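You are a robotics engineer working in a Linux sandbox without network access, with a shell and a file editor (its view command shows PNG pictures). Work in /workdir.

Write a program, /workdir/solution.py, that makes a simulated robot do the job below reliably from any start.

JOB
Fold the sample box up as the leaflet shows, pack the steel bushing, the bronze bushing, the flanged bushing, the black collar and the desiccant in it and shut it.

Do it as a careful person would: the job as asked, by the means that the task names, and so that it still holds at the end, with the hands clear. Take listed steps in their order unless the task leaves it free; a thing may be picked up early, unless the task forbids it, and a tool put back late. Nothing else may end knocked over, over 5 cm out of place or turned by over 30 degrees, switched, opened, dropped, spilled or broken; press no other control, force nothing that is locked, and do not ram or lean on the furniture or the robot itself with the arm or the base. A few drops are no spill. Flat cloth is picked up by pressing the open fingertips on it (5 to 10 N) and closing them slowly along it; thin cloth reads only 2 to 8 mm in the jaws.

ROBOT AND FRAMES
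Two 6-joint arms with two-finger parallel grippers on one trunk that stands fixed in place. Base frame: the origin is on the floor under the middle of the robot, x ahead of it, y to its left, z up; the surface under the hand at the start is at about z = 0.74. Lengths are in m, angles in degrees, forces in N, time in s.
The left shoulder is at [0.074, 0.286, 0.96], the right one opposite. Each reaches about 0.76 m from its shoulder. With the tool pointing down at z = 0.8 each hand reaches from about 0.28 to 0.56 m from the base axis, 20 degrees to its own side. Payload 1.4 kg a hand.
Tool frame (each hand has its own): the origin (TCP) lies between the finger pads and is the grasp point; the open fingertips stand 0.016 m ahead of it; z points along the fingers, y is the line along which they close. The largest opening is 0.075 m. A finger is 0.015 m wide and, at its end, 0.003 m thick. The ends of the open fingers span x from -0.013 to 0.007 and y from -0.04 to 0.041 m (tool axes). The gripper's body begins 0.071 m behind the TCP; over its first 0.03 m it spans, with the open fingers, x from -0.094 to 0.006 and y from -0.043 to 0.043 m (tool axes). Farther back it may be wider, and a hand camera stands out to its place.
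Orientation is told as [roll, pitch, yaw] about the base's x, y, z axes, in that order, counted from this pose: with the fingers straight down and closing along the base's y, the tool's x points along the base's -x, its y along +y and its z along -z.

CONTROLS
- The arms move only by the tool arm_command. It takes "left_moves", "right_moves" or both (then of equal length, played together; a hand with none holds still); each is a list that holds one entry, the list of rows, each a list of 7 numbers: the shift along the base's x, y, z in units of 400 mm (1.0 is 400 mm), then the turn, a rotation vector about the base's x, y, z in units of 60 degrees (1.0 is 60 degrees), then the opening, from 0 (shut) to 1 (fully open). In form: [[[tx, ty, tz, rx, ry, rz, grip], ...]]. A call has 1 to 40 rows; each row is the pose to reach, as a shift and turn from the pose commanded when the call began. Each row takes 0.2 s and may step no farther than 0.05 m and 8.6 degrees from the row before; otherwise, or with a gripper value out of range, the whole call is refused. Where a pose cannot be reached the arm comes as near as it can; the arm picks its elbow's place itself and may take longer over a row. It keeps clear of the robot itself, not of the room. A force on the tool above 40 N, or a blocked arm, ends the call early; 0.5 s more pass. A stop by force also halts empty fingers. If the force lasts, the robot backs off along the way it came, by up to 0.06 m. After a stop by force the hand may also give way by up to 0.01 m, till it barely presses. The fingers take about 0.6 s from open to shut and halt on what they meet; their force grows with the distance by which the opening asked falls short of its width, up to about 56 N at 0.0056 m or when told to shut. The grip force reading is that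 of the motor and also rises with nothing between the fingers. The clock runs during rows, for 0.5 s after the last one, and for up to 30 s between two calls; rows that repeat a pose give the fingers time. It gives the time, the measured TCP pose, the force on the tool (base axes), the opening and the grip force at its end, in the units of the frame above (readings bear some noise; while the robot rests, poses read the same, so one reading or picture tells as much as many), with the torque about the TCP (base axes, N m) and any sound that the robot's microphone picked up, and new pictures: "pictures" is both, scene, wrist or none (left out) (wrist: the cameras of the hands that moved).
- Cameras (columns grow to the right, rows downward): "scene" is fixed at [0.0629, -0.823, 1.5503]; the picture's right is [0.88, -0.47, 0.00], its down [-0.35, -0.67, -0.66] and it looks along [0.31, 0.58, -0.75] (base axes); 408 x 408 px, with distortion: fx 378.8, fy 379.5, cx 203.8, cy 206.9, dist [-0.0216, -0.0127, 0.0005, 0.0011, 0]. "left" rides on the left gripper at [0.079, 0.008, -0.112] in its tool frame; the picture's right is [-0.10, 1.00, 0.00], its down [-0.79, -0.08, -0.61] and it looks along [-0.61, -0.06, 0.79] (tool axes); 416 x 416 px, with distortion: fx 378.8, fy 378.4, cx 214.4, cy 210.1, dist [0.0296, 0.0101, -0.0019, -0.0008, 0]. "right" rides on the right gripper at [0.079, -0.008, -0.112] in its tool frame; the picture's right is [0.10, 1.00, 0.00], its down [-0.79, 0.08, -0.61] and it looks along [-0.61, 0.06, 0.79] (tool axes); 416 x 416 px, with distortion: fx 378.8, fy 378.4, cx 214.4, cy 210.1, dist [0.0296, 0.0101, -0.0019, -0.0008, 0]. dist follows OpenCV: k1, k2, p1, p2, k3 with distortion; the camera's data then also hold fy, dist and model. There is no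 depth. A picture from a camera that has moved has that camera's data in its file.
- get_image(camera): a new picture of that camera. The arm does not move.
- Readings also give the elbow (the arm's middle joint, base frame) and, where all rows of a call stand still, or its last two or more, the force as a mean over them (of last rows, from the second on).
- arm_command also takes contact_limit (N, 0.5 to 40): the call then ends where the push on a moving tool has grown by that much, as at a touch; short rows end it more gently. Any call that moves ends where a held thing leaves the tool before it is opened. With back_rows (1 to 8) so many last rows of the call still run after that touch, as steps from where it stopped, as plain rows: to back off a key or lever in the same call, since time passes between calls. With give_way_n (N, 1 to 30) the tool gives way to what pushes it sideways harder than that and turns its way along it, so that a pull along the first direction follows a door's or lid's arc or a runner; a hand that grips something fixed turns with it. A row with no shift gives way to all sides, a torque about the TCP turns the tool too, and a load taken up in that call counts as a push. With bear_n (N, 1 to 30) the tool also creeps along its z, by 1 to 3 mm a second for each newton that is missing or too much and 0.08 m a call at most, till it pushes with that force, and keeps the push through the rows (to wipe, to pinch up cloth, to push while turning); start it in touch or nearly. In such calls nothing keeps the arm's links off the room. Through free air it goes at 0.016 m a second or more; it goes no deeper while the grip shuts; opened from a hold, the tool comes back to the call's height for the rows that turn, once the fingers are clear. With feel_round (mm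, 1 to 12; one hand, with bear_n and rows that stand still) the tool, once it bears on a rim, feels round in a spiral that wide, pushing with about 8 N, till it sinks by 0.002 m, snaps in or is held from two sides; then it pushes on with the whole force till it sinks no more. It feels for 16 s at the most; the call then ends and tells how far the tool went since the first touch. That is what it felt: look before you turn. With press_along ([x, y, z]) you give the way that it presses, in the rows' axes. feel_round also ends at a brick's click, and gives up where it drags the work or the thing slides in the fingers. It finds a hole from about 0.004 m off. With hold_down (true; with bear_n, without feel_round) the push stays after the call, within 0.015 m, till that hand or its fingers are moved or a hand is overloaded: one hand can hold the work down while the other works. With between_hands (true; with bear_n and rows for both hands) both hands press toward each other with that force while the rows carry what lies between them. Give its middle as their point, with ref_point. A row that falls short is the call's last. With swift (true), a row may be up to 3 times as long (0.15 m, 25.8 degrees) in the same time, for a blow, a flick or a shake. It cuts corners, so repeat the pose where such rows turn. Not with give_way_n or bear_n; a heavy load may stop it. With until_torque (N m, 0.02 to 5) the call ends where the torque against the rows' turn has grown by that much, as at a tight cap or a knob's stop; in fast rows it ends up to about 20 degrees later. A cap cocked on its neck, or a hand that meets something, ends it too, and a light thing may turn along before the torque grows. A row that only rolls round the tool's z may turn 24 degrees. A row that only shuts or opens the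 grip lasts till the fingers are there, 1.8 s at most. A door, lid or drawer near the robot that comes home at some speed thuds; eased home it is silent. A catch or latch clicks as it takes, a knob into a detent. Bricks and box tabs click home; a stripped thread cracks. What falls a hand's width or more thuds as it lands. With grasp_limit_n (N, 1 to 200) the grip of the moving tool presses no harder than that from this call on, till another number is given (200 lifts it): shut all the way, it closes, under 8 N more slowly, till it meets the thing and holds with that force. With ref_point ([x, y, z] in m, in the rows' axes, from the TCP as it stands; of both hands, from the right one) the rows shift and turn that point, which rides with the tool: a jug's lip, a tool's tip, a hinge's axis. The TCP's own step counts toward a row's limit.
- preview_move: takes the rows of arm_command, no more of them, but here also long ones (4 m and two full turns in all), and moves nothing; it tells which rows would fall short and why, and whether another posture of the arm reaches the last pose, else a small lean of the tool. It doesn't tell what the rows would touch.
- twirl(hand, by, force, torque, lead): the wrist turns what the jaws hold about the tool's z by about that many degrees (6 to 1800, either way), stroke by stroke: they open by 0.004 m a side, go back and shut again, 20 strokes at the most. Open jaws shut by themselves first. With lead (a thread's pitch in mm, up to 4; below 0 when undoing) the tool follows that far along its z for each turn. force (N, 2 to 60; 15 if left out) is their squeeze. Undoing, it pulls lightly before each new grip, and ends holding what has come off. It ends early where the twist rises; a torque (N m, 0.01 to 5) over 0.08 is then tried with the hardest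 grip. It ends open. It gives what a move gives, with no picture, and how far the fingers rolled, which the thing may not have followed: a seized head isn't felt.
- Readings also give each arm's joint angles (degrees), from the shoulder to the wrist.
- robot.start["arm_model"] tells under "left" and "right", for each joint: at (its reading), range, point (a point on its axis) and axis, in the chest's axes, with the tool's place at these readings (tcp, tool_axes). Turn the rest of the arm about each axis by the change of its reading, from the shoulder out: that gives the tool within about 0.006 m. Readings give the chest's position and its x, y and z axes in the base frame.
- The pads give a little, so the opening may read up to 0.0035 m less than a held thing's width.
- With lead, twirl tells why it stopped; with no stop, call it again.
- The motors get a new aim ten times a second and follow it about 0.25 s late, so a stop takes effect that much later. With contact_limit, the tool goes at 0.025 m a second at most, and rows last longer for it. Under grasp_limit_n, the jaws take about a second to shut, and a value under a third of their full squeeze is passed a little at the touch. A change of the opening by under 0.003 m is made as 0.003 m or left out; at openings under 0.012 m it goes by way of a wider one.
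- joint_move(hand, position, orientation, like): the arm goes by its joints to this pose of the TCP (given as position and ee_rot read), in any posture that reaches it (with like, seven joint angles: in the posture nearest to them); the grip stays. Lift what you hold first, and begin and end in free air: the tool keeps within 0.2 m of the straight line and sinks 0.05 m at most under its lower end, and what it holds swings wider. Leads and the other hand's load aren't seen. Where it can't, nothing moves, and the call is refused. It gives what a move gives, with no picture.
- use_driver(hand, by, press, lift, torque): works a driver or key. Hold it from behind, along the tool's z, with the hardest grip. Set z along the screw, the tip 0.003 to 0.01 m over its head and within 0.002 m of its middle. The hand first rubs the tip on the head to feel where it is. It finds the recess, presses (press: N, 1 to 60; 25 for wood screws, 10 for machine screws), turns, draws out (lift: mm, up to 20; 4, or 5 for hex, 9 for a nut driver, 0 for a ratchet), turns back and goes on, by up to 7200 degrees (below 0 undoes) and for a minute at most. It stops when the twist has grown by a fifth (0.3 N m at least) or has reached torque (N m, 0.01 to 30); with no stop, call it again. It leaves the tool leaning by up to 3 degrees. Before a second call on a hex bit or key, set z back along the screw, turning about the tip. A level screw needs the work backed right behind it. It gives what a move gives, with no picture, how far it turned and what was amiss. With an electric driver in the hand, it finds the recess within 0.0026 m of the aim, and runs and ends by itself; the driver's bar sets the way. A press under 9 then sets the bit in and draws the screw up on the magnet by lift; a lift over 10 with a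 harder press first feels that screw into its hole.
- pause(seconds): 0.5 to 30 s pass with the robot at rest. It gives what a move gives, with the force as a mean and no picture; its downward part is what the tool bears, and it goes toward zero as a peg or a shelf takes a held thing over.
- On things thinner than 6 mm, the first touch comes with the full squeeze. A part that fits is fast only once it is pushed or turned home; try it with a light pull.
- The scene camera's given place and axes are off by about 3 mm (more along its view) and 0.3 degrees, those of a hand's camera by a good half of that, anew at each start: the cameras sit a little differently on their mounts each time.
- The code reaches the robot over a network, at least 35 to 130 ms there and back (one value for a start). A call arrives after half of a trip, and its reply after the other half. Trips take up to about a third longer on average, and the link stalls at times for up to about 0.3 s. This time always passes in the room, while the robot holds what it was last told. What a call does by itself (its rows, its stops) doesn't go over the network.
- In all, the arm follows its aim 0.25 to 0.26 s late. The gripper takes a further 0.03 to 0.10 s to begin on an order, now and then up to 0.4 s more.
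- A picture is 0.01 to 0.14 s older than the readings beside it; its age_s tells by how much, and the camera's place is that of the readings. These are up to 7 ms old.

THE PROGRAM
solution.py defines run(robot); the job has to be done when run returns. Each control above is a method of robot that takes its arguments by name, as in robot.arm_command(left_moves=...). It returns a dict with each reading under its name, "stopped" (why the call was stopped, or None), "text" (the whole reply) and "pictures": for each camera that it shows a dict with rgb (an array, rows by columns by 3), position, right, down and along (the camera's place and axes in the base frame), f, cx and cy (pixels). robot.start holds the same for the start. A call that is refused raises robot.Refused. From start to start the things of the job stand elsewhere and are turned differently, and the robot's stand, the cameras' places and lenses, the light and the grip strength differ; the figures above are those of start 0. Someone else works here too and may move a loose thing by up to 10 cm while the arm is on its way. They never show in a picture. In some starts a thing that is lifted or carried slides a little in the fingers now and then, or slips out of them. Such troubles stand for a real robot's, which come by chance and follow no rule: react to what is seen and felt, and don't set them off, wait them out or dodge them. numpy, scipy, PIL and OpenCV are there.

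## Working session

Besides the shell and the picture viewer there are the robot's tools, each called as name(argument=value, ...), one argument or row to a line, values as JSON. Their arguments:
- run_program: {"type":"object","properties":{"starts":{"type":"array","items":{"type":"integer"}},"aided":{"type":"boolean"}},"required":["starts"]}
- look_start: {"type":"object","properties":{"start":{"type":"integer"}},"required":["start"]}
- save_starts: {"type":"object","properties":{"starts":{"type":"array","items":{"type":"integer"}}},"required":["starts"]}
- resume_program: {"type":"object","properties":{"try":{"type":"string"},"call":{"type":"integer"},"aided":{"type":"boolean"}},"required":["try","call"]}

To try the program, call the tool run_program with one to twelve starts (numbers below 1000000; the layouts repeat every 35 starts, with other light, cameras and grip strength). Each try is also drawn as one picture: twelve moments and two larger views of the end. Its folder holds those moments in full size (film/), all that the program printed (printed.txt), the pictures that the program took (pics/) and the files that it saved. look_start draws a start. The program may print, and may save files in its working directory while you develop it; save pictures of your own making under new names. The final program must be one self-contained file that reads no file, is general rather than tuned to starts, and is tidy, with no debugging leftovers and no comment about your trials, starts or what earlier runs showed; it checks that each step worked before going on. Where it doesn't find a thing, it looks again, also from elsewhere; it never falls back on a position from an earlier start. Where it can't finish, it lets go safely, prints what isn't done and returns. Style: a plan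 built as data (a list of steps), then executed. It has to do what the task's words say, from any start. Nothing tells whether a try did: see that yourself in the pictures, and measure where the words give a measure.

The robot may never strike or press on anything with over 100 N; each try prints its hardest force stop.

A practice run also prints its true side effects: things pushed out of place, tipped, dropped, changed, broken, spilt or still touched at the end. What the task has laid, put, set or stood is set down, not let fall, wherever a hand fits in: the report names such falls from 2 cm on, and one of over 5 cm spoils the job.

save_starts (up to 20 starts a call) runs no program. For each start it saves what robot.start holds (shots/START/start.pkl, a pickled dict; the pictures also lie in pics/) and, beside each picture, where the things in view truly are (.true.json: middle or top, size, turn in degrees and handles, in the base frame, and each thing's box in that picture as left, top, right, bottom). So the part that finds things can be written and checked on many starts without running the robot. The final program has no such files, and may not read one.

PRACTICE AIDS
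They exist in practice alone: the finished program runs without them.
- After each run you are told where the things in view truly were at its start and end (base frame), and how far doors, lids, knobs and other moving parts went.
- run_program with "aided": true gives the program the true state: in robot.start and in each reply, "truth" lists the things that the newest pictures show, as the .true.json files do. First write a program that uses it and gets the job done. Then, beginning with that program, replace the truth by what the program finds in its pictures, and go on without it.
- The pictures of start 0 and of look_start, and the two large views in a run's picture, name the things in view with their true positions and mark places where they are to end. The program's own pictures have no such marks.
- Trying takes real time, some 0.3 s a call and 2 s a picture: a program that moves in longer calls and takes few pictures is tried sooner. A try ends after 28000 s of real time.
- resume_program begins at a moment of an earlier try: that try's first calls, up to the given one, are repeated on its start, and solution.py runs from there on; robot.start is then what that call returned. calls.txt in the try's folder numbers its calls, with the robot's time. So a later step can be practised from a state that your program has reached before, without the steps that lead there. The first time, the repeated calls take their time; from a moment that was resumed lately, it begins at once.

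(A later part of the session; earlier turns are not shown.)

run_program(
  starts=[110,111,112,113,114,115,116,117,118,119,120,121],
)

```text
start 110: the program ran to its end; ended at 2611 s after 989 calls; force stops 0; side effects: none; picture: runs/116_start110/film.png
truly, at the start (base frame, m): sample box middle [0.459, -0.147, 0.741], turned 161.0 degrees; steel bushing middle [0.447, 0.103, 0.75], turned -140.0 degrees; sample box inside top [0.459, -0.149, 0.743], turned 161.0 degrees; bronze bushing middle [0.622, 0.043, 0.75], turned -58.0 degrees; flanged bushing middle [0.566, 0.134, 0.75], turned 160.0 degrees; black collar middle [0.493, 0.211, 0.748], turned 79.0 degrees; desiccant middle [0.53, 0.047, 0.75], turned 57.0 degrees; sample box right side middle [0.346, -0.107, 0.741], turned to 0.0 degrees (shut 90.0, open 0.0); sample box right back ear middle [0.312, -0.206, 0.741], turned to 0.0 degrees (shut 90.0, open 0.0); sample box right front ear middle [0.381, -0.006, 0.741], turned to -0.0 degrees (shut 90.0, open 0.0); sample box back wall middle [0.425, -0.246, 0.741], turned to -0.0 degrees (shut 90.0, open 0.0); sample box front wall middle [0.494, -0.048, 0.741], turned to -0.0 degrees (shut 90.0, open 0.0); sample box wall top middle [0.503, -0.022, 0.741], turned to -0.0 degrees (shut 90.0, open 0.0); sample box right lid wing middle [0.287, -0.307, 0.741], turned to 0.0 degrees (shut 90.0, open 0.0); sample box inner wall middle [0.512, 0.003, 0.741], turned to -0.0 degrees (shut 90.0, open 0.0); sample box lid middle [0.392, -0.341, 0.741], turned to -0.0 degrees (shut 90.0, open 0.0)
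truly, at the end (base frame, m): sample box middle [0.42, -0.233, 0.741], turned 176.0 degrees; steel bushing middle [0.412, -0.208, 0.753], turned -175.0 degrees; bronze bushing middle [0.468, -0.211, 0.753], turned -127.0 degrees; flanged bushing middle [0.448, -0.262, 0.753], turned 75.0 degrees; desiccant middle [0.366, -0.2, 0.753], turned -8.0 degrees; sample box right back ear middle [0.345, -0.307, 0.765], turned to 89.6 degrees (shut 90.0, open 0.0); sample box back wall middle [0.414, -0.315, 0.765], turned to 88.5 degrees (shut 90.0, open 0.0); sample box right lid wing middle [0.327, -0.231, 0.767], turned to 87.7 degrees (shut 90.0, open 0.0); sample box right side middle [0.323, -0.227, 0.765], turned to 89.6 degrees (shut 90.0, open 0.0); sample box lid middle [0.419, -0.239, 0.785], turned to 93.9 degrees (shut 90.0, open 0.0); sample box left back ear middle [0.485, -0.316, 0.765], turned to 89.6 degrees (shut 90.0, open 0.0); sample box left lid wing middle [0.512, -0.243, 0.767], turned to 87.7 degrees (shut 90.0, open 0.0); sample box wall top middle [0.425, -0.155, 0.789], turned to 89.7 degrees (shut 90.0, open 0.0); sample box left side middle [0.516, -0.24, 0.765], turned to 89.6 degrees (shut 90.0, open 0.0); sample box inner wall middle [0.425, -0.159, 0.765], turned to 89.4 degrees (shut 90.0, open 0.0); sample box front wall middle [0.425, -0.151, 0.765], turned to 89.4 degrees (shut 90.0, open 0.0)
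truly, parts that move: sample box right side turns from 90 (shut) to 0 (open) degrees: 0 at the start, 0 to 144.1 on the way, 89.6 at the end; sample box right back ear turns from 90 (shut) to 0 (open) degrees: 0 at the start, -22.5 to 138.8 on the way, 89.6 at the end; sample box right front ear turns from 90 (shut) to 0 (open) degrees: -0 at the start, -22.5 to 139.8 on the way, 89.6 at the end; sample box back wall turns from 90 (shut) to 0 (open) degrees: -0 at the start, -0.8 to 90.2 on the way, 88.5 at the end; sample box front wall turns from 90 (shut) to 0 (open) degrees: -0 at the start, -0.3 to 90.4 on the way, 89.4 at the end; sample box wall top turns from 90 (shut) to 0 (open) degrees: -0 at the start, -0.1 to 91.1 on the way, 89.7 at the end; sample box right lid wing turns from 90 (shut) to 0 (open) degrees: 0 at the start, 0 to 141.2 on the way, 87.7 at the end; sample box inner wall turns from 90 (shut) to 0 (open) degrees: -0 at the start, -1.1 to 109.7 on the way, 89.4 at the end

start 111: the program ran to its end; ended at 2613 s after 976 calls; force stops 0; side effects: none; picture: runs/116_start111/film.png
truly, at the start (base frame, m): sample box middle [0.402, -0.214, 0.741], turned -159.0 degrees; steel bushing middle [0.522, 0.094, 0.75], turned -5.0 degrees; sample box inside top [0.403, -0.216, 0.743], turned -159.0 degrees; bronze bushing middle [0.579, 0.191, 0.75], turned -66.0 degrees; flanged bushing middle [0.457, 0.203, 0.75], turned 62.0 degrees; black collar middle [0.41, 0.043, 0.748], turned -161.0 degrees; desiccant middle [0.265, 0.078, 0.75], turned -136.0 degrees; sample box right front ear middle [0.252, -0.156, 0.741], turned to -0.0 degrees (shut 90.0, open 0.0); sample box front wall middle [0.365, -0.115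, 0.741], turned to -0.0 degrees (shut 90.0, open 0.0); sample box right side middle [0.29, -0.256, 0.741], turned to 0.0 degrees (shut 90.0, open 0.0); sample box wall top middle [0.356, -0.09, 0.741], turned to -0.0 degrees (shut 90.0, open 0.0); sample box inner wall middle [0.347, -0.066, 0.741], turned to 0.0 degrees (shut 90.0, open 0.0); sample box right back ear middle [0.327, -0.354, 0.741], turned to 0.0 degrees (shut 90.0, open 0.0); sample box left front ear middle [0.477, -0.071, 0.741], turned to -0.0 degrees (shut 90.0, open 0.0); sample box back wall middle [0.439, -0.313, 0.741], turned to -0.0 degrees (shut 90.0, open 0.0); sample box left side middle [0.515, -0.172, 0.741], turned to 0.0 degrees (shut 90.0, open 0.0)
truly, at the end (base frame, m): sample box middle [0.406, -0.231, 0.741], turned 174.0 degrees; steel bushing middle [0.406, -0.206, 0.753], turned -166.0 degrees; bronze bushing middle [0.458, -0.212, 0.753], turned -149.0 degrees; flanged bushing middle [0.427, -0.259, 0.753], turned -35.0 degrees; black collar middle [0.37, -0.255, 0.751], turned 64.0 degrees; sample box right back ear middle [0.329, -0.302, 0.765], turned to 89.5 degrees (shut 90.0, open 0.0); sample box back wall middle [0.398, -0.313, 0.765], turned to 88.9 degrees (shut 90.0, open 0.0); sample box right lid wing middle [0.314, -0.226, 0.767], turned to 87.7 degrees (shut 90.0, open 0.0); sample box lid middle [0.406, -0.237, 0.785], turned to 93.6 degrees (shut 90.0, open 0.0); sample box right side middle [0.31, -0.222, 0.765], turned to 89.5 degrees (shut 90.0, open 0.0); sample box left side middle [0.503, -0.24, 0.765], turned to 89.5 degrees (shut 90.0, open 0.0); sample box wall top middle [0.414, -0.153, 0.788], turned to 92.6 degrees (shut 90.0, open 0.0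); sample box front wall middle [0.414, -0.149, 0.765], turned to 89.4 degrees (shut 90.0, open 0.0)
truly, parts that move: sample box right front ear turns from 90 (shut) to 0 (open) degrees: -0 at the start, -20.3 to 137.6 on the way, 89.6 at the end; sample box front wall turns from 90 (shut) to 0 (open) degrees: -0 at the start, -0.2 to 91 on the way, 89.4 at the end; sample box right side turns from 90 (shut) to 0 (open) degrees: 0 at the start, 0 to 143.3 on the way, 89.5 at the end; sample box wall top turns from 90 (shut) to 0 (open) degrees: -0 at the start, -0 to 105.7 on the way, 92.6 at the end; sample box inner wall turns from 90 (shut) to 0 (open) degrees: 0 at the start, -0.8 to 109.7 on the way, 86.5 at the end; sample box right back ear turns from 90 (shut) to 0 (open) degrees: 0 at the start, -20.3 to 138.8 on the way, 89.5 at the end; sample box left front ear turns from 90 (shut) to 0 (open) degrees: -0 at the start, -11 to 139 on the way, 89.6 at the end; sample box back wall turns from 90 (shut) to 0 (open) degrees: -0 at the start, -0.5 to 90.1 on the way, 88.9 at the end

start 112: the program ran to its end; ended at 2712 s after 1046 calls; force stops 1, the hardest at 40 N; side effects: none; picture: runs/116_start112/film.png
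truly, at the start (base frame, m): sample box middle [0.472, -0.131, 0.741], turned -143.0 degrees; steel bushing middle [0.686, 0.183, 0.75], turned -14.0 degrees; sample box inside top [0.473, -0.133, 0.743], turned -143.0 degrees; bronze bushing middle [0.404, 0.323, 0.75], turned -47.0 degrees; flanged bushing middle [0.463, 0.151, 0.75], turned -43.0 degrees; black collar middle [0.547, 0.161, 0.748], turned -155.0 degrees; desiccant middle [0.485, 0.25, 0.75], turned 16.0 degrees; sample box right front ear middle [0.312, -0.118, 0.741], turned to -0.0 degrees (shut 90.0, open 0.0); sample box wall top middle [0.392, -0.026, 0.741], turned to -0.0 degrees (shut 90.0, open 0.0); sample box front wall middle [0.409, -0.047, 0.741], turned to -0.0 degrees (shut 90.0, open 0.0); sample box inner wall middle [0.377, -0.005, 0.741], turned to 0.0 degrees (shut 90.0, open 0.0); sample box right side middle [0.376, -0.204, 0.741], turned to 0.0 degrees (shut 90.0, open 0.0); sample box left front ear middle [0.503, 0.027, 0.741], turned to -0.0 degrees (shut 90.0, open 0.0); sample box right back ear middle [0.44, -0.287, 0.741], turned to 0.0 degrees (shut 90.0, open 0.0); sample box back wall middle [0.536, -0.215, 0.741], turned to -0.0 degrees (shut 90.0, open 0.0); sample box left side middle [0.568, -0.059, 0.741], turned to 0.0 degrees (shut 90.0, open 0.0)
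truly, at the end (base frame, m): sample box middle [0.389, -0.224, 0.741], turned 179.0 degrees; steel bushing middle [0.388, -0.195, 0.753], turned -93.0 degrees; bronze bushing middle [0.443, -0.199, 0.753], turned -142.0 degrees; flanged bushing middle [0.415, -0.256, 0.753], turned -98.0 degrees; desiccant middle [0.336, -0.197, 0.753], turned -68.0 degrees; sample box right back ear middle [0.317, -0.302, 0.765], turned to 89.4 degrees (shut 90.0, open 0.0); sample box back wall middle [0.387, -0.307, 0.765], turned to 87.9 degrees (shut 90.0, open 0.0); sample box right lid wing middle [0.296, -0.228, 0.767], turned to 87.8 degrees (shut 90.0, open 0.0); sample box lid middle [0.388, -0.231, 0.785], turned to 94.6 degrees (shut 90.0, open 0.0); sample box right side middle [0.292, -0.223, 0.765], turned to 89.8 degrees (shut 90.0, open 0.0); sample box left side middle [0.485, -0.226, 0.765], turned to 89.8 degrees (shut 90.0, open 0.0); sample box wall top middle [0.39, -0.146, 0.788], turned to 94.9 degrees (shut 90.0, open 0.0); sample box front wall middle [0.39, -0.143, 0.765], turned to 89.4 degrees (shut 90.0, open 0.0)
truly, parts that move: sample box right front ear turns from 90 (shut) to 0 (open) degrees: -0 at the start, -20.6 to 139.2 on the way, 89.6 at the end; sample box wall top turns from 90 (shut) to 0 (open) degrees: -0 at the start, -0.1 to 127.8 on the way, 94.9 at the end; sample box front wall turns from 90 (shut) to 0 (open) degrees: -0 at the start, -0.4 to 90.6 on the way, 89.4 at the end; sample box inner wall turns from 90 (shut) to 0 (open) degrees: 0 at the start, -0.5 to 108.9 on the way, 84.2 at the end; sample box right side turns from 90 (shut) to 0 (open) degrees: 0 at the start, 0 to 143.4 on the way, 89.8 at the end; sample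 box left front ear turns from 90 (shut) to 0 (open) degrees: -0 at the start, -25.8 to 132.3 on the way, 89.6 at the end; sample box right back ear turns from 90 (shut) to 0 (open) degrees: 0 at the start, -20.6 to 139.3 on the way, 89.4 at the end; sample box back wall turns from 90 (shut) to 0 (open) degrees: -0 at the start, -0.8 to 90.5 on the way, 87.9 at the end

start 113: the program ran to its end; ended at 2852 s after 1047 calls; force stops 0; side effects: none; picture: runs/116_start113/film.png
truly, at the start (base frame, m): sample box middle [0.463, -0.286, 0.741], turned 158.0 degrees; steel bushing middle [0.562, -0.028, 0.75], turned -143.0 degrees; sample box inside top [0.463, -0.288, 0.743], turned 158.0 degrees; bronze bushing middle [0.392, 0.102, 0.75], turned -161.0 degrees; flanged bushing middle [0.7, 0.034, 0.75], turned -60.0 degrees; black collar middle [0.444, -0.042, 0.748], turned -108.0 degrees; desiccant middle [0.401, 0.033, 0.75], turned 35.0 degrees; sample box right side middle [0.352, -0.241, 0.741], turned to 0.0 degrees (shut 90.0, open 0.0); sample box right front ear middle [0.393, -0.142, 0.741], turned to -0.0 degrees (shut 90.0, open 0.0); sample box right back ear middle [0.313, -0.338, 0.741], turned to 0.0 degrees (shut 90.0, open 0.0); sample box front wall middle [0.503, -0.189, 0.741], turned to -0.0 degrees (shut 90.0, open 0.0); sample box wall top middle [0.513, -0.164, 0.741], turned to -0.0 degrees (shut 90.0, open 0.0); sample box inner wall middle [0.523, -0.14, 0.741], turned to -0.0 degrees (shut 90.0, open 0.0); sample box back wall middle [0.423, -0.384, 0.741], turned to -0.0 degrees (shut 90.0, open 0.0); sample box right lid wing middle [0.282, -0.438, 0.741], turned to 0.0 degrees (shut 90.0, open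 0.0); sample box lid middle [0.386, -0.476, 0.741], turned to -0.0 degrees (shut 90.0, open 0.0)
truly, at the end (base frame, m): sample box middle [0.388, -0.228, 0.741], turned 179.0 degrees; steel bushing middle [0.389, -0.201, 0.753], turned 171.0 degrees; black collar middle [0.349, -0.259, 0.751], turned -42.0 degrees; desiccant middle [0.338, -0.201, 0.753], turned -41.0 degrees; sample box right back ear middle [0.316, -0.305, 0.765], turned to 89.4 degrees (shut 90.0, open 0.0); sample box back wall middle [0.386, -0.311, 0.765], turned to 87.2 degrees (shut 90.0, open 0.0); sample box lid middle [0.388, -0.235, 0.79], turned to 91.8 degrees (shut 90.0, open 0.0); sample box right lid wing middle [0.295, -0.23, 0.772], turned to 87.8 degrees (shut 90.0, open 0.0); sample box right side middle [0.291, -0.226, 0.765], turned to 89.5 degrees (shut 90.0, open 0.0); sample box left side middle [0.485, -0.23, 0.765], turned to 89.5 degrees (shut 90.0, open 0.0); sample box wall top middle [0.39, -0.15, 0.788], turned to 92.5 degrees (shut 90.0, open 0.0); sample box front wall middle [0.39, -0.146, 0.765], turned to 89.4 degrees (shut 90.0, open 0.0)
truly, parts that move: sample box right side turns from 90 (shut) to 0 (open) degrees: 0 at the start, 0 to 142 on the way, 89.5 at the end; sample box right front ear turns from 90 (shut) to 0 (open) degrees: -0 at the start, -16.7 to 139.7 on the way, 89.6 at the end; sample box right back ear turns from 90 (shut) to 0 (open) degrees: 0 at the start, -16.7 to 139.1 on the way, 89.4 at the end; sample box front wall turns from 90 (shut) to 0 (open) degrees: -0 at the start, -0.3 to 91.1 on the way, 89.4 at the end; sample box wall top turns from 90 (shut) to 0 (open) degrees: -0 at the start, -0 to 106.3 on the way,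 92.5 at the end; sample box inner wall turns from 90 (shut) to 0 (open) degrees: -0 at the start, -1.3 to 109.6 on the way, 86.7 at the end; sample box back wall turns from 90 (shut) to 0 (open) degrees: -0 at the start, -0.9 to 90.3 on the way, 87.2 at the end; sample box right lid wing turns from 90 (shut) to 0 (open) degrees: 0 at the start, 0 to 148.4 on the way, 87.8 at the end

start 114: the program ran to its end; ended at 2383 s after 898 calls; force stops 0; side effects: none; picture: runs/116_start114/film.png
truly, at the start (base frame, m): sample box middle [0.409, -0.196, 0.741], turned 168.0 degrees; steel bushing middle [0.327, 0.036, 0.75], turned 91.0 degrees; sample box inside top [0.409, -0.198, 0.743], turned 168.0 degrees; bronze bushing middle [0.4, 0.209, 0.75], turned -38.0 degrees; flanged bushing middle [0.299, 0.121, 0.75], turned -20.0 degrees; black collar middle [0.428, 0.039, 0.748], turned 64.0 degrees; desiccant middle [0.539, 0.016, 0.75], turned 130.0 degrees; sample box right side middle [0.291, -0.172, 0.741], turned to 0.0 degrees (shut 90.0, open 0.0); sample box right front ear middle [0.313, -0.067, 0.741], turned to -0.0 degrees (shut 90.0, open 0.0); sample box right back ear middle [0.27, -0.275, 0.741], turned to 0.0 degrees (shut 90.0, open 0.0); sample box front wall middle [0.43, -0.093, 0.741], turned to -0.0 degrees (shut 90.0, open 0.0); sample box back wall middle [0.388, -0.299, 0.741], turned to -0.0 degrees (shut 90.0, open 0.0); sample box wall top middle [0.435, -0.066, 0.741], turned to -0.0 degrees (shut 90.0, open 0.0); sample box inner wall middle [0.441, -0.041, 0.741], turned to 0.0 degrees (shut 90.0, open 0.0); sample box right lid wing middle [0.259, -0.378, 0.741], turned to 0.0 degrees (shut 90.0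, open 0.0); sample box lid middle [0.368, -0.397, 0.741], turned to 0.0 degrees (shut 90.0, open 0.0)
truly, at the end (base frame, m): sample box middle [0.382, -0.227, 0.741], turned 178.0 degrees; bronze bushing middle [0.434, -0.205, 0.753], turned -114.0 degrees; black collar middle [0.349, -0.257, 0.751], turned -56.0 degrees; desiccant middle [0.331, -0.2, 0.753], turned 70.0 degrees; sample box right back ear middle [0.309, -0.304, 0.765], turned to 89.4 degrees (shut 90.0, open 0.0); sample box back wall middle [0.379, -0.31, 0.765], turned to 88.1 degrees (shut 90.0, open 0.0); sample box lid middle [0.382, -0.234, 0.785], turned to 94.3 degrees (shut 90.0, open 0.0); sample box right lid wing middle [0.289, -0.229, 0.767], turned to 87.8 degrees (shut 90.0, open 0.0); sample box left back ear middle [0.45, -0.308, 0.765], turned to 89.4 degrees (shut 90.0, open 0.0); sample box right side middle [0.285, -0.225, 0.765], turned to 89.6 degrees (shut 90.0, open 0.0); sample box left lid wing middle [0.474, -0.234, 0.767], turned to 87.8 degrees (shut 90.0, open 0.0); sample box left side middle [0.478, -0.23, 0.765], turned to 89.6 degrees (shut 90.0, open 0.0); sample box wall top middle [0.384, -0.149, 0.788], turned to 93.1 degrees (shut 90.0, open 0.0); sample box front wall middle [0.384, -0.146, 0.765], turned to 89.4 degrees (shut 90.0, open 0.0)
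truly, parts that move: sample box right side turns from 90 (shut) to 0 (open) degrees: 0 at the start, 0 to 144.3 on the way, 89.6 at the end; sample box right front ear turns from 90 (shut) to 0 (open) degrees: -0 at the start, -23 to 139.9 on the way, 89.6 at the end; sample box right back ear turns from 90 (shut) to 0 (open) degrees: 0 at the start, -22.9 to 138.8 on the way, 89.4 at the end; sample box front wall turns from 90 (shut) to 0 (open) degrees: -0 at the start, -0.4 to 89.9 on the way, 89.4 at the end; sample box back wall turns from 90 (shut) to 0 (open) degrees: -0 at the start, -0.6 to 88.2 on the way, 88.1 at the end; sample box wall top turns from 90 (shut) to 0 (open) degrees: -0 at the start, -0 to 101 on the way, 93.1 at the end; sample box inner wall turns from 90 (shut) to 0 (open) degrees: 0 at the start, -1 to 109.4 on the way, 86 at the end; sample box right lid wing turns from 90 (shut) to 0 (open) degrees: 0 at the start, 0 to 146.9 on the way, 87.8 at the end

start 115: the program ran to its end; ended at 2915 s after 1059 calls; force stops 1, the hardest at 40 N; side effects: none; picture: runs/116_start115/film.png
truly, at the start (base frame, m): sample box middle [0.488, -0.067, 0.741], turned -163.0 degrees; steel bushing middle [0.51, 0.174, 0.75], turned 102.0 degrees; sample box inside top [0.488, -0.069, 0.743], turned -163.0 degrees; bronze bushing middle [0.372, 0.334, 0.75], turned 25.0 degrees; flanged bushing middle [0.64, 0.224, 0.75], turned 106.0 degrees; black collar middle [0.544, 0.325, 0.748], turned -101.0 degrees; desiccant middle [0.642, 0.155, 0.75], turned 110.0 degrees; sample box right front ear middle [0.342, 0.001, 0.741], turned to -0.0 degrees (shut 90.0, open 0.0); sample box right side middle [0.373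, -0.102, 0.741], turned to 0.0 degrees (shut 90.0, open 0.0); sample box front wall middle [0.458, 0.034, 0.741], turned to -0.0 degrees (shut 90.0, open 0.0); sample box wall top middle [0.45, 0.059, 0.741], turned to -0.0 degrees (shut 90.0, open 0.0); sample box inner wall middle [0.443, 0.085, 0.741], turned to 0.0 degrees (shut 90.0, open 0.0); sample box right back ear middle [0.403, -0.202, 0.741], turned to 0.0 degrees (shut 90.0, open 0.0); sample box back wall middle [0.518, -0.168, 0.741], turned to -0.0 degrees (shut 90.0, open 0.0); sample box left front ear middle [0.572, 0.07, 0.741], turned to -0.0 degrees (shut 90.0, open 0.0); sample box right lid wing middle [0.442, -0.298, 0.741], turned to 0.0 degrees (shut 90.0, open 0.0)
truly, at the end (base frame, m): sample box middle [0.38, -0.231, 0.741], turned 177.0 degrees; black collar middle [0.343, -0.259, 0.751], turned 129.0 degrees; desiccant middle [0.328, -0.203, 0.753], turned 32.0 degrees; sample box right back ear middle [0.306, -0.306, 0.765], turned to 89.5 degrees (shut 90.0, open 0.0); sample box back wall middle [0.376, -0.313, 0.765], turned to 89.0 degrees (shut 90.0, open 0.0); sample box lid middle [0.379, -0.237, 0.785], turned to 93.4 degrees (shut 90.0, open 0.0); sample box left back ear middle [0.446, -0.313, 0.765], turned to 89.5 degrees (shut 90.0, open 0.0); sample box right lid wing middle [0.287, -0.231, 0.767], turned to 87.8 degrees (shut 90.0, open 0.0); sample box right side middle [0.283, -0.227, 0.765], turned to 89.8 degrees (shut 90.0, open 0.0); sample box left side middle [0.476, -0.235, 0.765], turned to 89.8 degrees (shut 90.0, open 0.0); sample box wall top middle [0.383, -0.153, 0.788], turned to 94.9 degrees (shut 90.0, open 0.0); sample box lid flap middle [0.383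, -0.16, 0.763], turned to 86.5 degrees (shut 90.0, open 0.0); sample box front wall middle [0.383, -0.149, 0.765], turned to 89.4 degrees (shut 90.0, open 0.0)
truly, parts that move: sample box right front ear turns from 90 (shut) to 0 (open) degrees: -0 at the start, -20.8 to 140.1 on the way, 89.6 at the end; sample box right side turns from 90 (shut) to 0 (open) degrees: 0 at the start, 0 to 143.5 on the way, 89.8 at the end; sample box front wall turns from 90 (shut) to 0 (open) degrees: -0 at the start, -0.4 to 90.6 on the way, 89.4 at the end; sample box wall top turns from 90 (shut) to 0 (open) degrees: -0 at the start, -0.1 to 128.7 on the way, 94.9 at the end; sample box inner wall turns from 90 (shut) to 0 (open) degrees: 0 at the start, -1.3 to 108.9 on the way, 84.2 at the end; sample box right back ear turns from 90 (shut) to 0 (open) degrees: 0 at the start, -20.8 to 139.3 on the way, 89.5 at the end; sample box back wall turns from 90 (shut) to 0 (open) degrees: -0 at the start, -1 to 90.5 on the way, 89 at the end; sample box left front ear turns from 90 (shut) to 0 (open) degrees: -0 at the start, -25.2 to 135.2 on the way, 89.6 at the end

start 116: the program ran to its end; ended at 3017 s after 1127 calls; force stops 0; side effects: ship box flap is still touched; picture: runs/116_start116/film.png
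truly, at the start (base frame, m): sample box middle [0.531, -0.161, 0.741], turned 155.0 degrees; steel bushing middle [0.471, 0.097, 0.75], turned -82.0 degrees; sample box inside top [0.53, -0.162, 0.743], turned 155.0 degrees; bronze bushing middle [0.39, 0.154, 0.75], turned 129.0 degrees; flanged bushing middle [0.341, 0.305, 0.75], turned -50.0 degrees; black collar middle [0.58, 0.149, 0.748], turned -77.0 degrees; desiccant middle [0.545, 0.313, 0.75], turned -36.0 degrees; sample box right side middle [0.421, -0.111, 0.741], turned to 0.0 degrees (shut 90.0, open 0.0); sample box right back ear middle [0.378, -0.206, 0.741], turned to 0.0 degrees (shut 90.0, open 0.0); sample box right front ear middle [0.467, -0.013, 0.741], turned to -0.0 degrees (shut 90.0, open 0.0); sample box right lid wing middle [0.344, -0.304, 0.741], turned to 0.0 degrees (shut 90.0, open 0.0); sample box back wall middle [0.487, -0.256, 0.741], turned to -0.0 degrees (shut 90.0, open 0.0); sample box front wall middle [0.575, -0.065, 0.741], turned to -0.0 degrees (shut 90.0, open 0.0); sample box wall top middle [0.586, -0.041, 0.741], turned to -0.0 degrees (shut 90.0, open 0.0); sample box inner wall middle [0.597, -0.017, 0.741], turned to 0.0 degrees (shut 90.0, open 0.0); sample box lid middle [0.445, -0.347, 0.741], turned to 0.0 degrees (shut 90.0, open 0.0)
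truly, at the end (base frame, m): sample box middle [0.388, -0.225, 0.741], turned 177.0 degrees; steel bushing middle [0.389, -0.203, 0.753], turned -148.0 degrees; sample box inside top [0.388, -0.227, 0.743], turned 177.0 degrees; bronze bushing middle [0.444, -0.206, 0.753], turned 61.0 degrees; flanged bushing middle [0.41, -0.258, 0.753], turned -159.0 degrees; black collar middle [0.352, -0.254, 0.751], turned -168.0 degrees; desiccant middle [0.34, -0.197, 0.753], turned -180.0 degrees; sample box lid flap middle [0.38, -0.388, 0.925], turned to 77.9 degrees (shut 90.0, open 0.0); sample box right lid wing middle [0.286, -0.352, 0.855], turned to 78.8 degrees (shut 90.0, open 0.0); sample box lid middle [0.381, -0.372, 0.844], turned to 20.9 degrees (shut 90.0, open 0.0); sample box left lid wing middle [0.475, -0.361, 0.855], turned to 85.9 degrees (shut 90.0, open 0.0); sample box right back ear middle [0.314, -0.302, 0.765], turned to 86.3 degrees (shut 90.0, open 0.0); sample box back wall middle [0.383, -0.324, 0.758], turned to 44.8 degrees (shut 90.0, open 0.0); sample box right side middle [0.292, -0.221, 0.765], turned to 89.8 degrees (shut 90.0, open 0.0); sample box left side middle [0.485, -0.23, 0.765], turned to 89.8 degrees (shut 90.0, open 0.0); sample box wall top middle [0.392, -0.147, 0.788], turned to 94.8 degrees (shut 90.0, open 0.0)
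truly, parts that move: sample box right side turns from 90 (shut) to 0 (open) degrees: 0 at the start, 0 to 140.8 on the way, 89.8 at the end; sample box right back ear turns from 90 (shut) to 0 (open) degrees: 0 at the start, -13.2 to 139.2 on the way, 86.3 at the end; sample box right front ear turns from 90 (shut) to 0 (open) degrees: -0 at the start, -13.2 to 140.1 on the way, 89.6 at the end; sample box right lid wing turns from 90 (shut) to 0 (open) degrees: 0 at the start, 0 to 139.2 on the way, 78.8 at the end; sample box back wall turns from 90 (shut) to 0 (open) degrees: -0 at the start, -0.8 to 90.7 on the way, 44.8 at the end; sample box front wall turns from 90 (shut) to 0 (open) degrees: -0 at the start, -0.4 to 90.5 on the way, 89.4 at the end; sample box wall top turns from 90 (shut) to 0 (open) degrees: -0 at the start, -0 to 127.8 on the way, 94.8 at the end; sample box inner wall turns from 90 (shut) to 0 (open) degrees: 0 at the start, -0.9 to 109.7 on the way, 84.3 at the end
Stopped: the lid does not stay shut. Not done: shut the lid; take the hands clear.

start 117: the program ran to its end; ended at 2804 s after 1047 calls; force stops 0; side effects: none; picture: runs/116_start117/film.png
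truly, at the start (base frame, m): sample box middle [0.437, -0.013, 0.741], turned -173.0 degrees; steel bushing middle [0.454, 0.34, 0.75], turned 82.0 degrees; sample box inside top [0.437, -0.015, 0.743], turned -173.0 degrees; bronze bushing middle [0.31, 0.275, 0.75], turned -114.0 degrees; flanged bushing middle [0.342, 0.196, 0.75], turned -112.0 degrees; black collar middle [0.442, 0.202, 0.748], turned -111.0 degrees; desiccant middle [0.541, 0.214, 0.75], turned 11.0 degrees; sample box right side middle [0.318, -0.028, 0.741], turned to 0.0 degrees (shut 90.0, open 0.0); sample box right front ear middle [0.305, 0.079, 0.741], turned to -0.0 degrees (shut 90.0, open 0.0); sample box right back ear middle [0.331, -0.132, 0.741], turned to 0.0 degrees (shut 90.0, open 0.0); sample box front wall middle [0.424, 0.091, 0.741], turned to -0.0 degrees (shut 90.0, open 0.0); sample box inner wall middle [0.417, 0.144, 0.741], turned to 0.0 degrees (shut 90.0, open 0.0); sample box wall top middle [0.421, 0.118, 0.741], turned to -0.0 degrees (shut 90.0, open 0.0); sample box back wall middle [0.45, -0.118, 0.741], turned to -0.0 degrees (shut 90.0, open 0.0); sample box right lid wing middle [0.353, -0.233, 0.741], turned to 0.0 degrees (shut 90.0, open 0.0); sample box lid middle [0.462, -0.217, 0.741], turned to 0.0 degrees (shut 90.0, open 0.0)
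truly, at the end (base frame, m): sample box middle [0.415, -0.231, 0.741], turned 177.0 degrees; steel bushing middle [0.42, -0.206, 0.753], turned -17.0 degrees; flanged bushing middle [0.437, -0.262, 0.753], turned 161.0 degrees; desiccant middle [0.372, -0.2, 0.753], turned -70.0 degrees; sample box right back ear middle [0.341, -0.306, 0.765], turned to 89.5 degrees (shut 90.0, open 0.0); sample box back wall middle [0.411, -0.313, 0.765], turned to 88.9 degrees (shut 90.0, open 0.0); sample box right lid wing middle [0.322, -0.23, 0.767], turned to 87.7 degrees (shut 90.0, open 0.0); sample box right side middle [0.318, -0.226, 0.765], turned to 89.5 degrees (shut 90.0, open 0.0); sample box lid middle [0.415, -0.237, 0.785], turned to 93.6 degrees (shut 90.0, open 0.0); sample box wall top middle [0.419, -0.152, 0.788], turned to 91.0 degrees (shut 90.0, open 0.0); sample box left side middle [0.511, -0.235, 0.765], turned to 89.5 degrees (shut 90.0, open 0.0); sample box inner wall middle [0.418, -0.156, 0.765], turned to 88.1 degrees (shut 90.0, open 0.0); sample box front wall middle [0.419, -0.149, 0.765], turned to 89.4 degrees (shut 90.0, open 0.0)
truly, parts that move: sample box right side turns from 90 (shut) to 0 (open) degrees: 0 at the start, 0 to 144.8 on the way, 89.5 at the end; sample box right front ear turns from 90 (shut) to 0 (open) degrees: -0 at the start, -24.3 to 139.9 on the way, 89.6 at the end; sample box right back ear turns from 90 (shut) to 0 (open) degrees: 0 at the start, -24.3 to 139.1 on the way, 89.5 at the end; sample box front wall turns from 90 (shut) to 0 (open) degrees: -0 at the start, -1.1 to 90.3 on the way, 89.4 at the end; sample box inner wall turns from 90 (shut) to 0 (open) degrees: 0 at the start, -0.9 to 109.8 on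 the way, 88.1 at the end; sample box wall top turns from 90 (shut) to 0 (open) degrees: -0 at the start, -0 to 97.4 on the way, 91 at the end; sample box back wall turns from 90 (shut) to 0 (open) degrees: -0 at the start, -0.4 to 90.5 on the way, 88.9 at the end; sample box right lid wing turns from 90 (shut) to 0 (open) degrees: 0 at the start, 0 to 147.6 on the way, 87.7 at the end

start 118: the program ran to its end; ended at 2864 s after 1067 calls; force stops 4, the hardest at 40 N; side effects: none; picture: runs/116_start118/film.png
truly, at the start (base frame, m): sample box middle [0.483, -0.102, 0.741], turned -169.0 degrees; steel bushing middle [0.308, 0.07, 0.75], turned 27.0 degrees; sample box inside top [0.483, -0.104, 0.743], turned -169.0 degrees; bronze bushing middle [0.284, 0.165, 0.75], turned 36.0 degrees; flanged bushing middle [0.456, 0.194, 0.75], turned -178.0 degrees; black collar middle [0.428, 0.098, 0.748], turned -8.0 degrees; desiccant middle [0.372, 0.194, 0.75], turned -167.0 degrees; sample box right front ear middle [0.344, -0.021, 0.741], turned to -0.0 degrees (shut 90.0, open 0.0); sample box right side middle [0.365, -0.126, 0.741], turned to 0.0 degrees (shut 90.0, open 0.0); sample box inner wall middle [0.452, 0.053, 0.741], turned to 0.0 degrees (shut 90.0, open 0.0); sample box wall top middle [0.457, 0.027, 0.741], turned to -0.0 degrees (shut 90.0, open 0.0); sample box front wall middle [0.462, 0.001, 0.741], turned to -0.0 degrees (shut 90.0, open 0.0); sample box right back ear middle [0.386, -0.229, 0.741], turned to 0.0 degrees (shut 90.0, open 0.0); sample box back wall middle [0.504, -0.206, 0.741], turned to -0.0 degrees (shut 90.0, open 0.0); sample box left front ear middle [0.579, 0.027, 0.741], turned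 to -0.0 degrees (shut 90.0, open 0.0); sample box right lid wing middle [0.417, -0.328, 0.741], turned to 0.0 degrees (shut 90.0, open 0.0)
truly, at the end (base frame, m): sample box middle [0.398, -0.226, 0.741], turned -180.0 degrees; steel bushing middle [0.401, -0.203, 0.753], turned -30.0 degrees; flanged bushing middle [0.421, -0.258, 0.753], turned 94.0 degrees; desiccant middle [0.344, -0.2, 0.753], turned 123.0 degrees; sample box right back ear middle [0.328, -0.305, 0.765], turned to 89.5 degrees (shut 90.0, open 0.0); sample box back wall middle [0.398, -0.309, 0.765], turned to 88.4 degrees (shut 90.0, open 0.0); sample box right lid wing middle [0.305, -0.231, 0.767], turned to 87.7 degrees (shut 90.0, open 0.0); sample box right side middle [0.301, -0.227, 0.765], turned to 89.6 degrees (shut 90.0, open 0.0); sample box lid middle [0.398, -0.233, 0.785], turned to 94.1 degrees (shut 90.0, open 0.0); sample box wall top middle [0.398, -0.148, 0.788], turned to 91.5 degrees (shut 90.0, open 0.0); sample box inner wall middle [0.398, -0.152, 0.765], turned to 87.6 degrees (shut 90.0, open 0.0); sample box front wall middle [0.398, -0.145, 0.765], turned to 89.4 degrees (shut 90.0, open 0.0)
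truly, parts that move: sample box right front ear turns from 90 (shut) to 0 (open) degrees: -0 at the start, -22 to 139.4 on the way, 89.6 at the end; sample box right side turns from 90 (shut) to 0 (open) degrees: 0 at the start, 0 to 143.9 on the way, 89.6 at the end; sample box inner wall turns from 90 (shut) to 0 (open) degrees: 0 at the start, -1 to 109.4 on the way, 87.6 at the end; sample box wall top turns from 90 (shut) to 0 (open) degrees: -0 at the start, -0.1 to 104.5 on the way, 91.5 at the end; sample box front wall turns from 90 (shut) to 0 (open) degrees: -0 at the start, -0.3 to 90.6 on the way, 89.4 at the end; sample box right back ear turns from 90 (shut) to 0 (open) degrees: 0 at the start, -21.9 to 137.7 on the way, 89.5 at the end; sample box back wall turns from 90 (shut) to 0 (open) degrees: -0 at the start, -0.8 to 90.2 on the way, 88.4 at the end; sample box left front ear turns from 90 (shut) to 0 (open) degrees: -0 at the start, -24.2 to 138.8 on the way, 89.6 at the end

start 119: the program ran to its end; ended at 2704 s after 1016 calls; force stops 0; side effects: none; picture: runs/116_start119/film.png
truly, at the start (base frame, m): sample box middle [0.529, -0.173, 0.741], turned 165.0 degrees; steel bushing middle [0.435, 0.231, 0.75], turned 9.0 degrees; sample box inside top [0.529, -0.175, 0.743], turned 165.0 degrees; bronze bushing middle [0.37, 0.121, 0.75], turned -174.0 degrees; flanged bushing middle [0.387, -0.01, 0.75], turned -161.0 degrees; black collar middle [0.529, 0.065, 0.748], turned -67.0 degrees; desiccant middle [0.596, 0.159, 0.75], turned 77.0 degrees; sample box right side middle [0.413, -0.142, 0.741], turned to 0.0 degrees (shut 90.0, open 0.0); sample box right back ear middle [0.386, -0.243, 0.741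], turned to 0.0 degrees (shut 90.0, open 0.0); sample box right front ear middle [0.442, -0.038, 0.741], turned to -0.0 degrees (shut 90.0, open 0.0); sample box right lid wing middle [0.368, -0.345, 0.741], turned to 0.0 degrees (shut 90.0, open 0.0); sample box back wall middle [0.501, -0.275, 0.741], turned to -0.0 degrees (shut 90.0, open 0.0); sample box front wall middle [0.557, -0.072, 0.741], turned to -0.0 degrees (shut 90.0, open 0.0); sample box wall top middle [0.564, -0.046, 0.741], turned to -0.0 degrees (shut 90.0, open 0.0); sample box lid middle [0.475, -0.371, 0.741], turned to 0.0 degrees (shut 90.0, open 0.0); sample box inner wall middle [0.571, -0.02, 0.741], turned to 0.0 degrees (shut 90.0, open 0.0)
truly, at the end (base frame, m): sample box middle [0.388, -0.227, 0.741], turned 179.0 degrees; steel bushing middle [0.391, -0.202, 0.753], turned 62.0 degrees; bronze bushing middle [0.438, -0.202, 0.753], turned 145.0 degrees; flanged bushing middle [0.411, -0.26, 0.753], turned 138.0 degrees; black collar middle [0.355, -0.261, 0.751], turned 156.0 degrees; desiccant middle [0.334, -0.202, 0.753], turned 2.0 degrees; sample box right back ear middle [0.318, -0.305, 0.765], turned to 89.4 degrees (shut 90.0, open 0.0); sample box back wall middle [0.388, -0.31, 0.765], turned to 87.3 degrees (shut 90.0, open 0.0); sample box right lid wing middle [0.296, -0.23, 0.77], turned to 87.8 degrees (shut 90.0, open 0.0); sample box lid middle [0.388, -0.234, 0.788], turned to 93.1 degrees (shut 90.0, open 0.0); sample box right side middle [0.292, -0.226, 0.765], turned to 89.8 degrees (shut 90.0, open 0.0); sample box left back ear middle [0.458, -0.306, 0.765], turned to 89.4 degrees (shut 90.0, open 0.0); sample box left lid wing middle [0.481, -0.232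, 0.77], turned to 87.7 degrees (shut 90.0, open 0.0); sample box left side middle [0.485, -0.228, 0.765], turned to 89.8 degrees (shut 90.0, open 0.0); sample box wall top middle [0.389, -0.149, 0.788], turned to 94.9 degrees (shut 90.0, open 0.0); sample box lid flap middle [0.389, -0.157, 0.768], turned to 86.5 degrees (shut 90.0, open 0.0)
truly, parts that move: sample box right side turns from 90 (shut) to 0 (open) degrees: 0 at the start, 0 to 144.4 on the way, 89.8 at the end; sample box right back ear turns from 90 (shut) to 0 (open) degrees: 0 at the start, -23.4 to 138.8 on the way, 89.4 at the end; sample box right front ear turns from 90 (shut) to 0 (open) degrees: -0 at the start, -10.7 to 139.6 on the way, 89.6 at the end; sample box right lid wing turns from 90 (shut) to 0 (open) degrees: 0 at the start, 0 to 147.5 on the way, 87.8 at the end; sample box back wall turns from 90 (shut) to 0 (open) degrees: -0 at the start, -0.9 to 90.3 on the way, 87.3 at the end; sample box front wall turns from 90 (shut) to 0 (open) degrees: -0 at the start, -0.3 to 90.6 on the way, 89.4 at the end; sample box wall top turns from 90 (shut) to 0 (open) degrees: -0 at the start, -0 to 127.9 on the way, 94.9 at the end; sample box lid turns from 90 (shut) to 0 (open) degrees: 0 at the start, -0.3 to 93.2 on the way, 93.1 at the end

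start 120: the program ran to its end; ended at 2896 s after 1086 calls; force stops 0; side effects: none; picture: runs/116_start120/film.png
truly, at the start (base frame, m): sample box middle [0.491, -0.295, 0.741], turned -167.0 degrees; steel bushing middle [0.58, 0.079, 0.75], turned -155.0 degrees; sample box inside top [0.491, -0.296, 0.743], turned -167.0 degrees; bronze bushing middle [0.476, 0.153, 0.75], turned 168.0 degrees; flanged bushing middle [0.598, 0.161, 0.75], turned 44.0 degrees; black collar middle [0.391, 0.211, 0.748], turned 35.0 degrees; desiccant middle [0.405, 0.057, 0.75], turned 128.0 degrees; sample box right front ear middle [0.35, -0.216, 0.741], turned to -0.0 degrees (shut 90.0, open 0.0); sample box inner wall middle [0.456, -0.14, 0.741], turned to 0.0 degrees (shut 90.0, open 0.0); sample box wall top middle [0.462, -0.166, 0.741], turned to -0.0 degrees (shut 90.0, open 0.0); sample box front wall middle [0.468, -0.192, 0.741], turned to -0.0 degrees (shut 90.0, open 0.0); sample box right side middle [0.373, -0.321, 0.741], turned to 0.0 degrees (shut 90.0, open 0.0); sample box left front ear middle [0.584, -0.164, 0.741], turned to -0.0 degrees (shut 90.0, open 0.0); sample box right back ear middle [0.396, -0.423, 0.741], turned to 0.0 degrees (shut 90.0, open 0.0); sample box left side middle [0.608, -0.269, 0.741], turned to 0.0 degrees (shut 90.0, open 0.0); sample box back wall middle [0.514, -0.398, 0.741], turned to -0.0 degrees (shut 90.0, open 0.0)
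truly, at the end (base frame, m): sample box middle [0.416, -0.23, 0.741], turned 178.0 degrees; steel bushing middle [0.417, -0.206, 0.753], turned 138.0 degrees; sample box inside top [0.416, -0.231, 0.743], turned 178.0 degrees; bronze bushing middle [0.467, -0.207, 0.753], turned 96.0 degrees; flanged bushing middle [0.443, -0.262, 0.753], turned -50.0 degrees; black collar middle [0.387, -0.262, 0.751], turned -55.0 degrees; sample box right back ear middle [0.344, -0.305, 0.765], turned to 92.3 degrees (shut 90.0, open 0.0); sample box back wall middle [0.414, -0.311, 0.765], turned to 89.7 degrees (shut 90.0, open 0.0); sample box right lid wing middle [0.323, -0.23, 0.767], turned to 87.8 degrees (shut 90.0, open 0.0); sample box right side middle [0.319, -0.227, 0.765], turned to 89.6 degrees (shut 90.0, open 0.0); sample box lid middle [0.416, -0.235, 0.785], turned to 92.8 degrees (shut 90.0, open 0.0); sample box wall top middle [0.418, -0.151, 0.789], turned to 80.0 degrees (shut 90.0, open 0.0); sample box left side middle [0.513, -0.232, 0.765], turned to 89.6 degrees (shut 90.0, open 0.0); sample box inner wall middle [0.418, -0.155, 0.767], turned to 99.0 degrees (shut 90.0, open 0.0); sample box front wall middle [0.418, -0.148, 0.765], turned to 89.5 degrees (shut 90.0, open 0.0)
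truly, parts that move: sample box right front ear turns from 90 (shut) to 0 (open) degrees: -0 at the start, -14.9 to 139.6 on the way, 89.6 at the end; sample box inner wall turns from 90 (shut) to 0 (open) degrees: 0 at the start, -1.3 to 123.4 on the way, 99 at the end; sample box wall top turns from 90 (shut) to 0 (open) degrees: -0 at the start, -0.1 to 81.5 on the way, 80 at the end; sample box front wall turns from 90 (shut) to 0 (open) degrees: -0 at the start, -1.6 to 90.6 on the way, 89.5 at the end; sample box right side turns from 90 (shut) to 0 (open) degrees: 0 at the start, 0 to 141.6 on the way, 89.6 at the end; sample box left front ear turns from 90 (shut) to 0 (open) degrees: -0 at the start, -21.5 to 138.2 on the way, 89.9 at the end; sample box right back ear turns from 90 (shut) to 0 (open) degrees: 0 at the start, -14.9 to 137.8 on the way, 92.3 at the end; sample box left side turns from 90 (shut) to 0 (open) degrees: 0 at the start, 0 to 145.4 on the way, 89.6 at the end

start 121: the program ran to its end; ended at 190 s after 70 calls; force stops 0; side effects: none; picture: runs/116_start121/film.png
truly, at the start (base frame, m): sample box middle [0.337, -0.189, 0.741], turned 179.0 degrees; steel bushing middle [0.428, 0.284, 0.75], turned -171.0 degrees; sample box inside top [0.337, -0.19, 0.743], turned 179.0 degrees; bronze bushing middle [0.444, 0.173, 0.75], turned 56.0 degrees; flanged bushing middle [0.572, 0.204, 0.75], turned -171.0 degrees; black collar middle [0.274, 0.128, 0.748], turned -134.0 degrees; desiccant middle [0.453, 0.041, 0.75], turned 62.0 degrees; sample box right front ear middle [0.219, -0.079, 0.741], turned to -0.0 degrees (shut 90.0, open 0.0); sample box wall top middle [0.34, -0.057, 0.741],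 turned to -0.0 degrees (shut 90.0, open 0.0); sample box front wall middle [0.339, -0.083, 0.741], turned to -0.0 degrees (shut 90.0, open 0.0); sample box inner wall middle [0.34, -0.03, 0.741], turned to 0.0 degrees (shut 90.0, open 0.0); sample box right side middle [0.217, -0.186, 0.741], turned to 0.0 degrees (shut 90.0, open 0.0); sample box left front ear middle [0.459, -0.084, 0.741], turned to -0.0 degrees (shut 90.0, open 0.0); sample box left side middle [0.457, -0.191, 0.741], turned to 0.0 degrees (shut 90.0, open 0.0); sample box right back ear middle [0.214, -0.291, 0.741], turned to 0.0 degrees (shut 90.0, open 0.0); sample box back wall middle [0.334, -0.294, 0.741], turned to -0.0 degrees (shut 90.0, open 0.0)
truly, at the end (base frame, m): sample box middle [0.337, -0.189, 0.741], turned 179.0 degrees; steel bushing middle [0.428, 0.284, 0.75], turned -171.0 degrees; sample box inside top [0.337, -0.19, 0.743], turned 179.0 degrees; bronze bushing middle [0.444, 0.173, 0.75], turned 56.0 degrees; flanged bushing middle [0.572, 0.204, 0.75], turned -171.0 degrees; black collar middle [0.274, 0.128, 0.748], turned -134.0 degrees; desiccant middle [0.453, 0.041, 0.75], turned 62.0 degrees; sample box lid middle [0.332, -0.394, 0.741], turned to 0.0 degrees (shut 90.0, open 0.0); sample box right lid wing middle [0.222, -0.394, 0.741], turned to 0.0 degrees (shut 90.0, open 0.0); sample box lid flap middle [0.33, -0.489, 0.741], turned to 0.0 degrees (shut 90.0, open 0.0); sample box back wall middle [0.334, -0.294, 0.741], turned to -0.0 degrees (shut 90.0, open 0.0); sample box left lid wing middle [0.442, -0.4, 0.741], turned to 0.0 degrees (shut 90.0, open 0.0); sample box right back ear middle [0.214, -0.291, 0.741], turned to 0.0 degrees (shut 90.0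, open 0.0); sample box left back ear middle [0.454, -0.296, 0.741], turned to 0.0 degrees (shut 90.0, open 0.0); sample box right side middle [0.217, -0.186, 0.741], turned to 0.0 degrees (shut 90.0, open 0.0); sample box left side middle [0.457, -0.191, 0.741], turned to 0.0 degrees (shut 90.0, open 0.0)
truly, parts that move: sample box right front ear turns from 90 (shut) to 0 (open) degrees: -0 at the start, -0 to -0 on the way, -0 at the end; sample box wall top turns from 90 (shut) to 0 (open) degrees: -0 at the start, -0 to -0 on the way, -0 at the end; sample box front wall turns from 90 (shut) to 0 (open) degrees: -0 at the start, -0 to -0 on the way, -0 at the end; sample box inner wall turns from 90 (shut) to 0 (open) degrees: 0 at the start, 0 to 0 on the way, 0 at the end; sample box right side turns from 90 (shut) to 0 (open) degrees: 0 at the start, 0 to 0 on the way, 0 at the end; sample box left front ear turns from 90 (shut) to 0 (open) degrees: -0 at the start, -0 to -0 on the way, -0 at the end; sample box left side turns from 90 (shut) to 0 (open) degrees: 0 at the start, 0 to 0 on the way, 0 at the end; sample box right back ear turns from 90 (shut) to 0 (open) degrees: 0 at the start, 0 to 0 on the way, 0 at the end
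Stopped: row 19 (row 19: the arm would meet the robot's body; short by 0.011 m and 1.0 degrees). Not done: calibrate the right hand; find the table's edge; square the blank; calibrate the left hand; find the parts; fold up the far side; fold up the near side; fold in the near back ear; fold in the near front ear; fold in the far back ear; fold in the far front ear; crease the inner wall; raise the front wall; roll in and lock the inner wall; fold up the near wing; fold up the flap; fold up the far wing; raise the back wall; press the front wall home; pack the steel bushing; pack the bronze bushing; pack the flanged bushing; pack the black collar; pack the desiccant; check the contents; shut the lid; take the hands clear.
```

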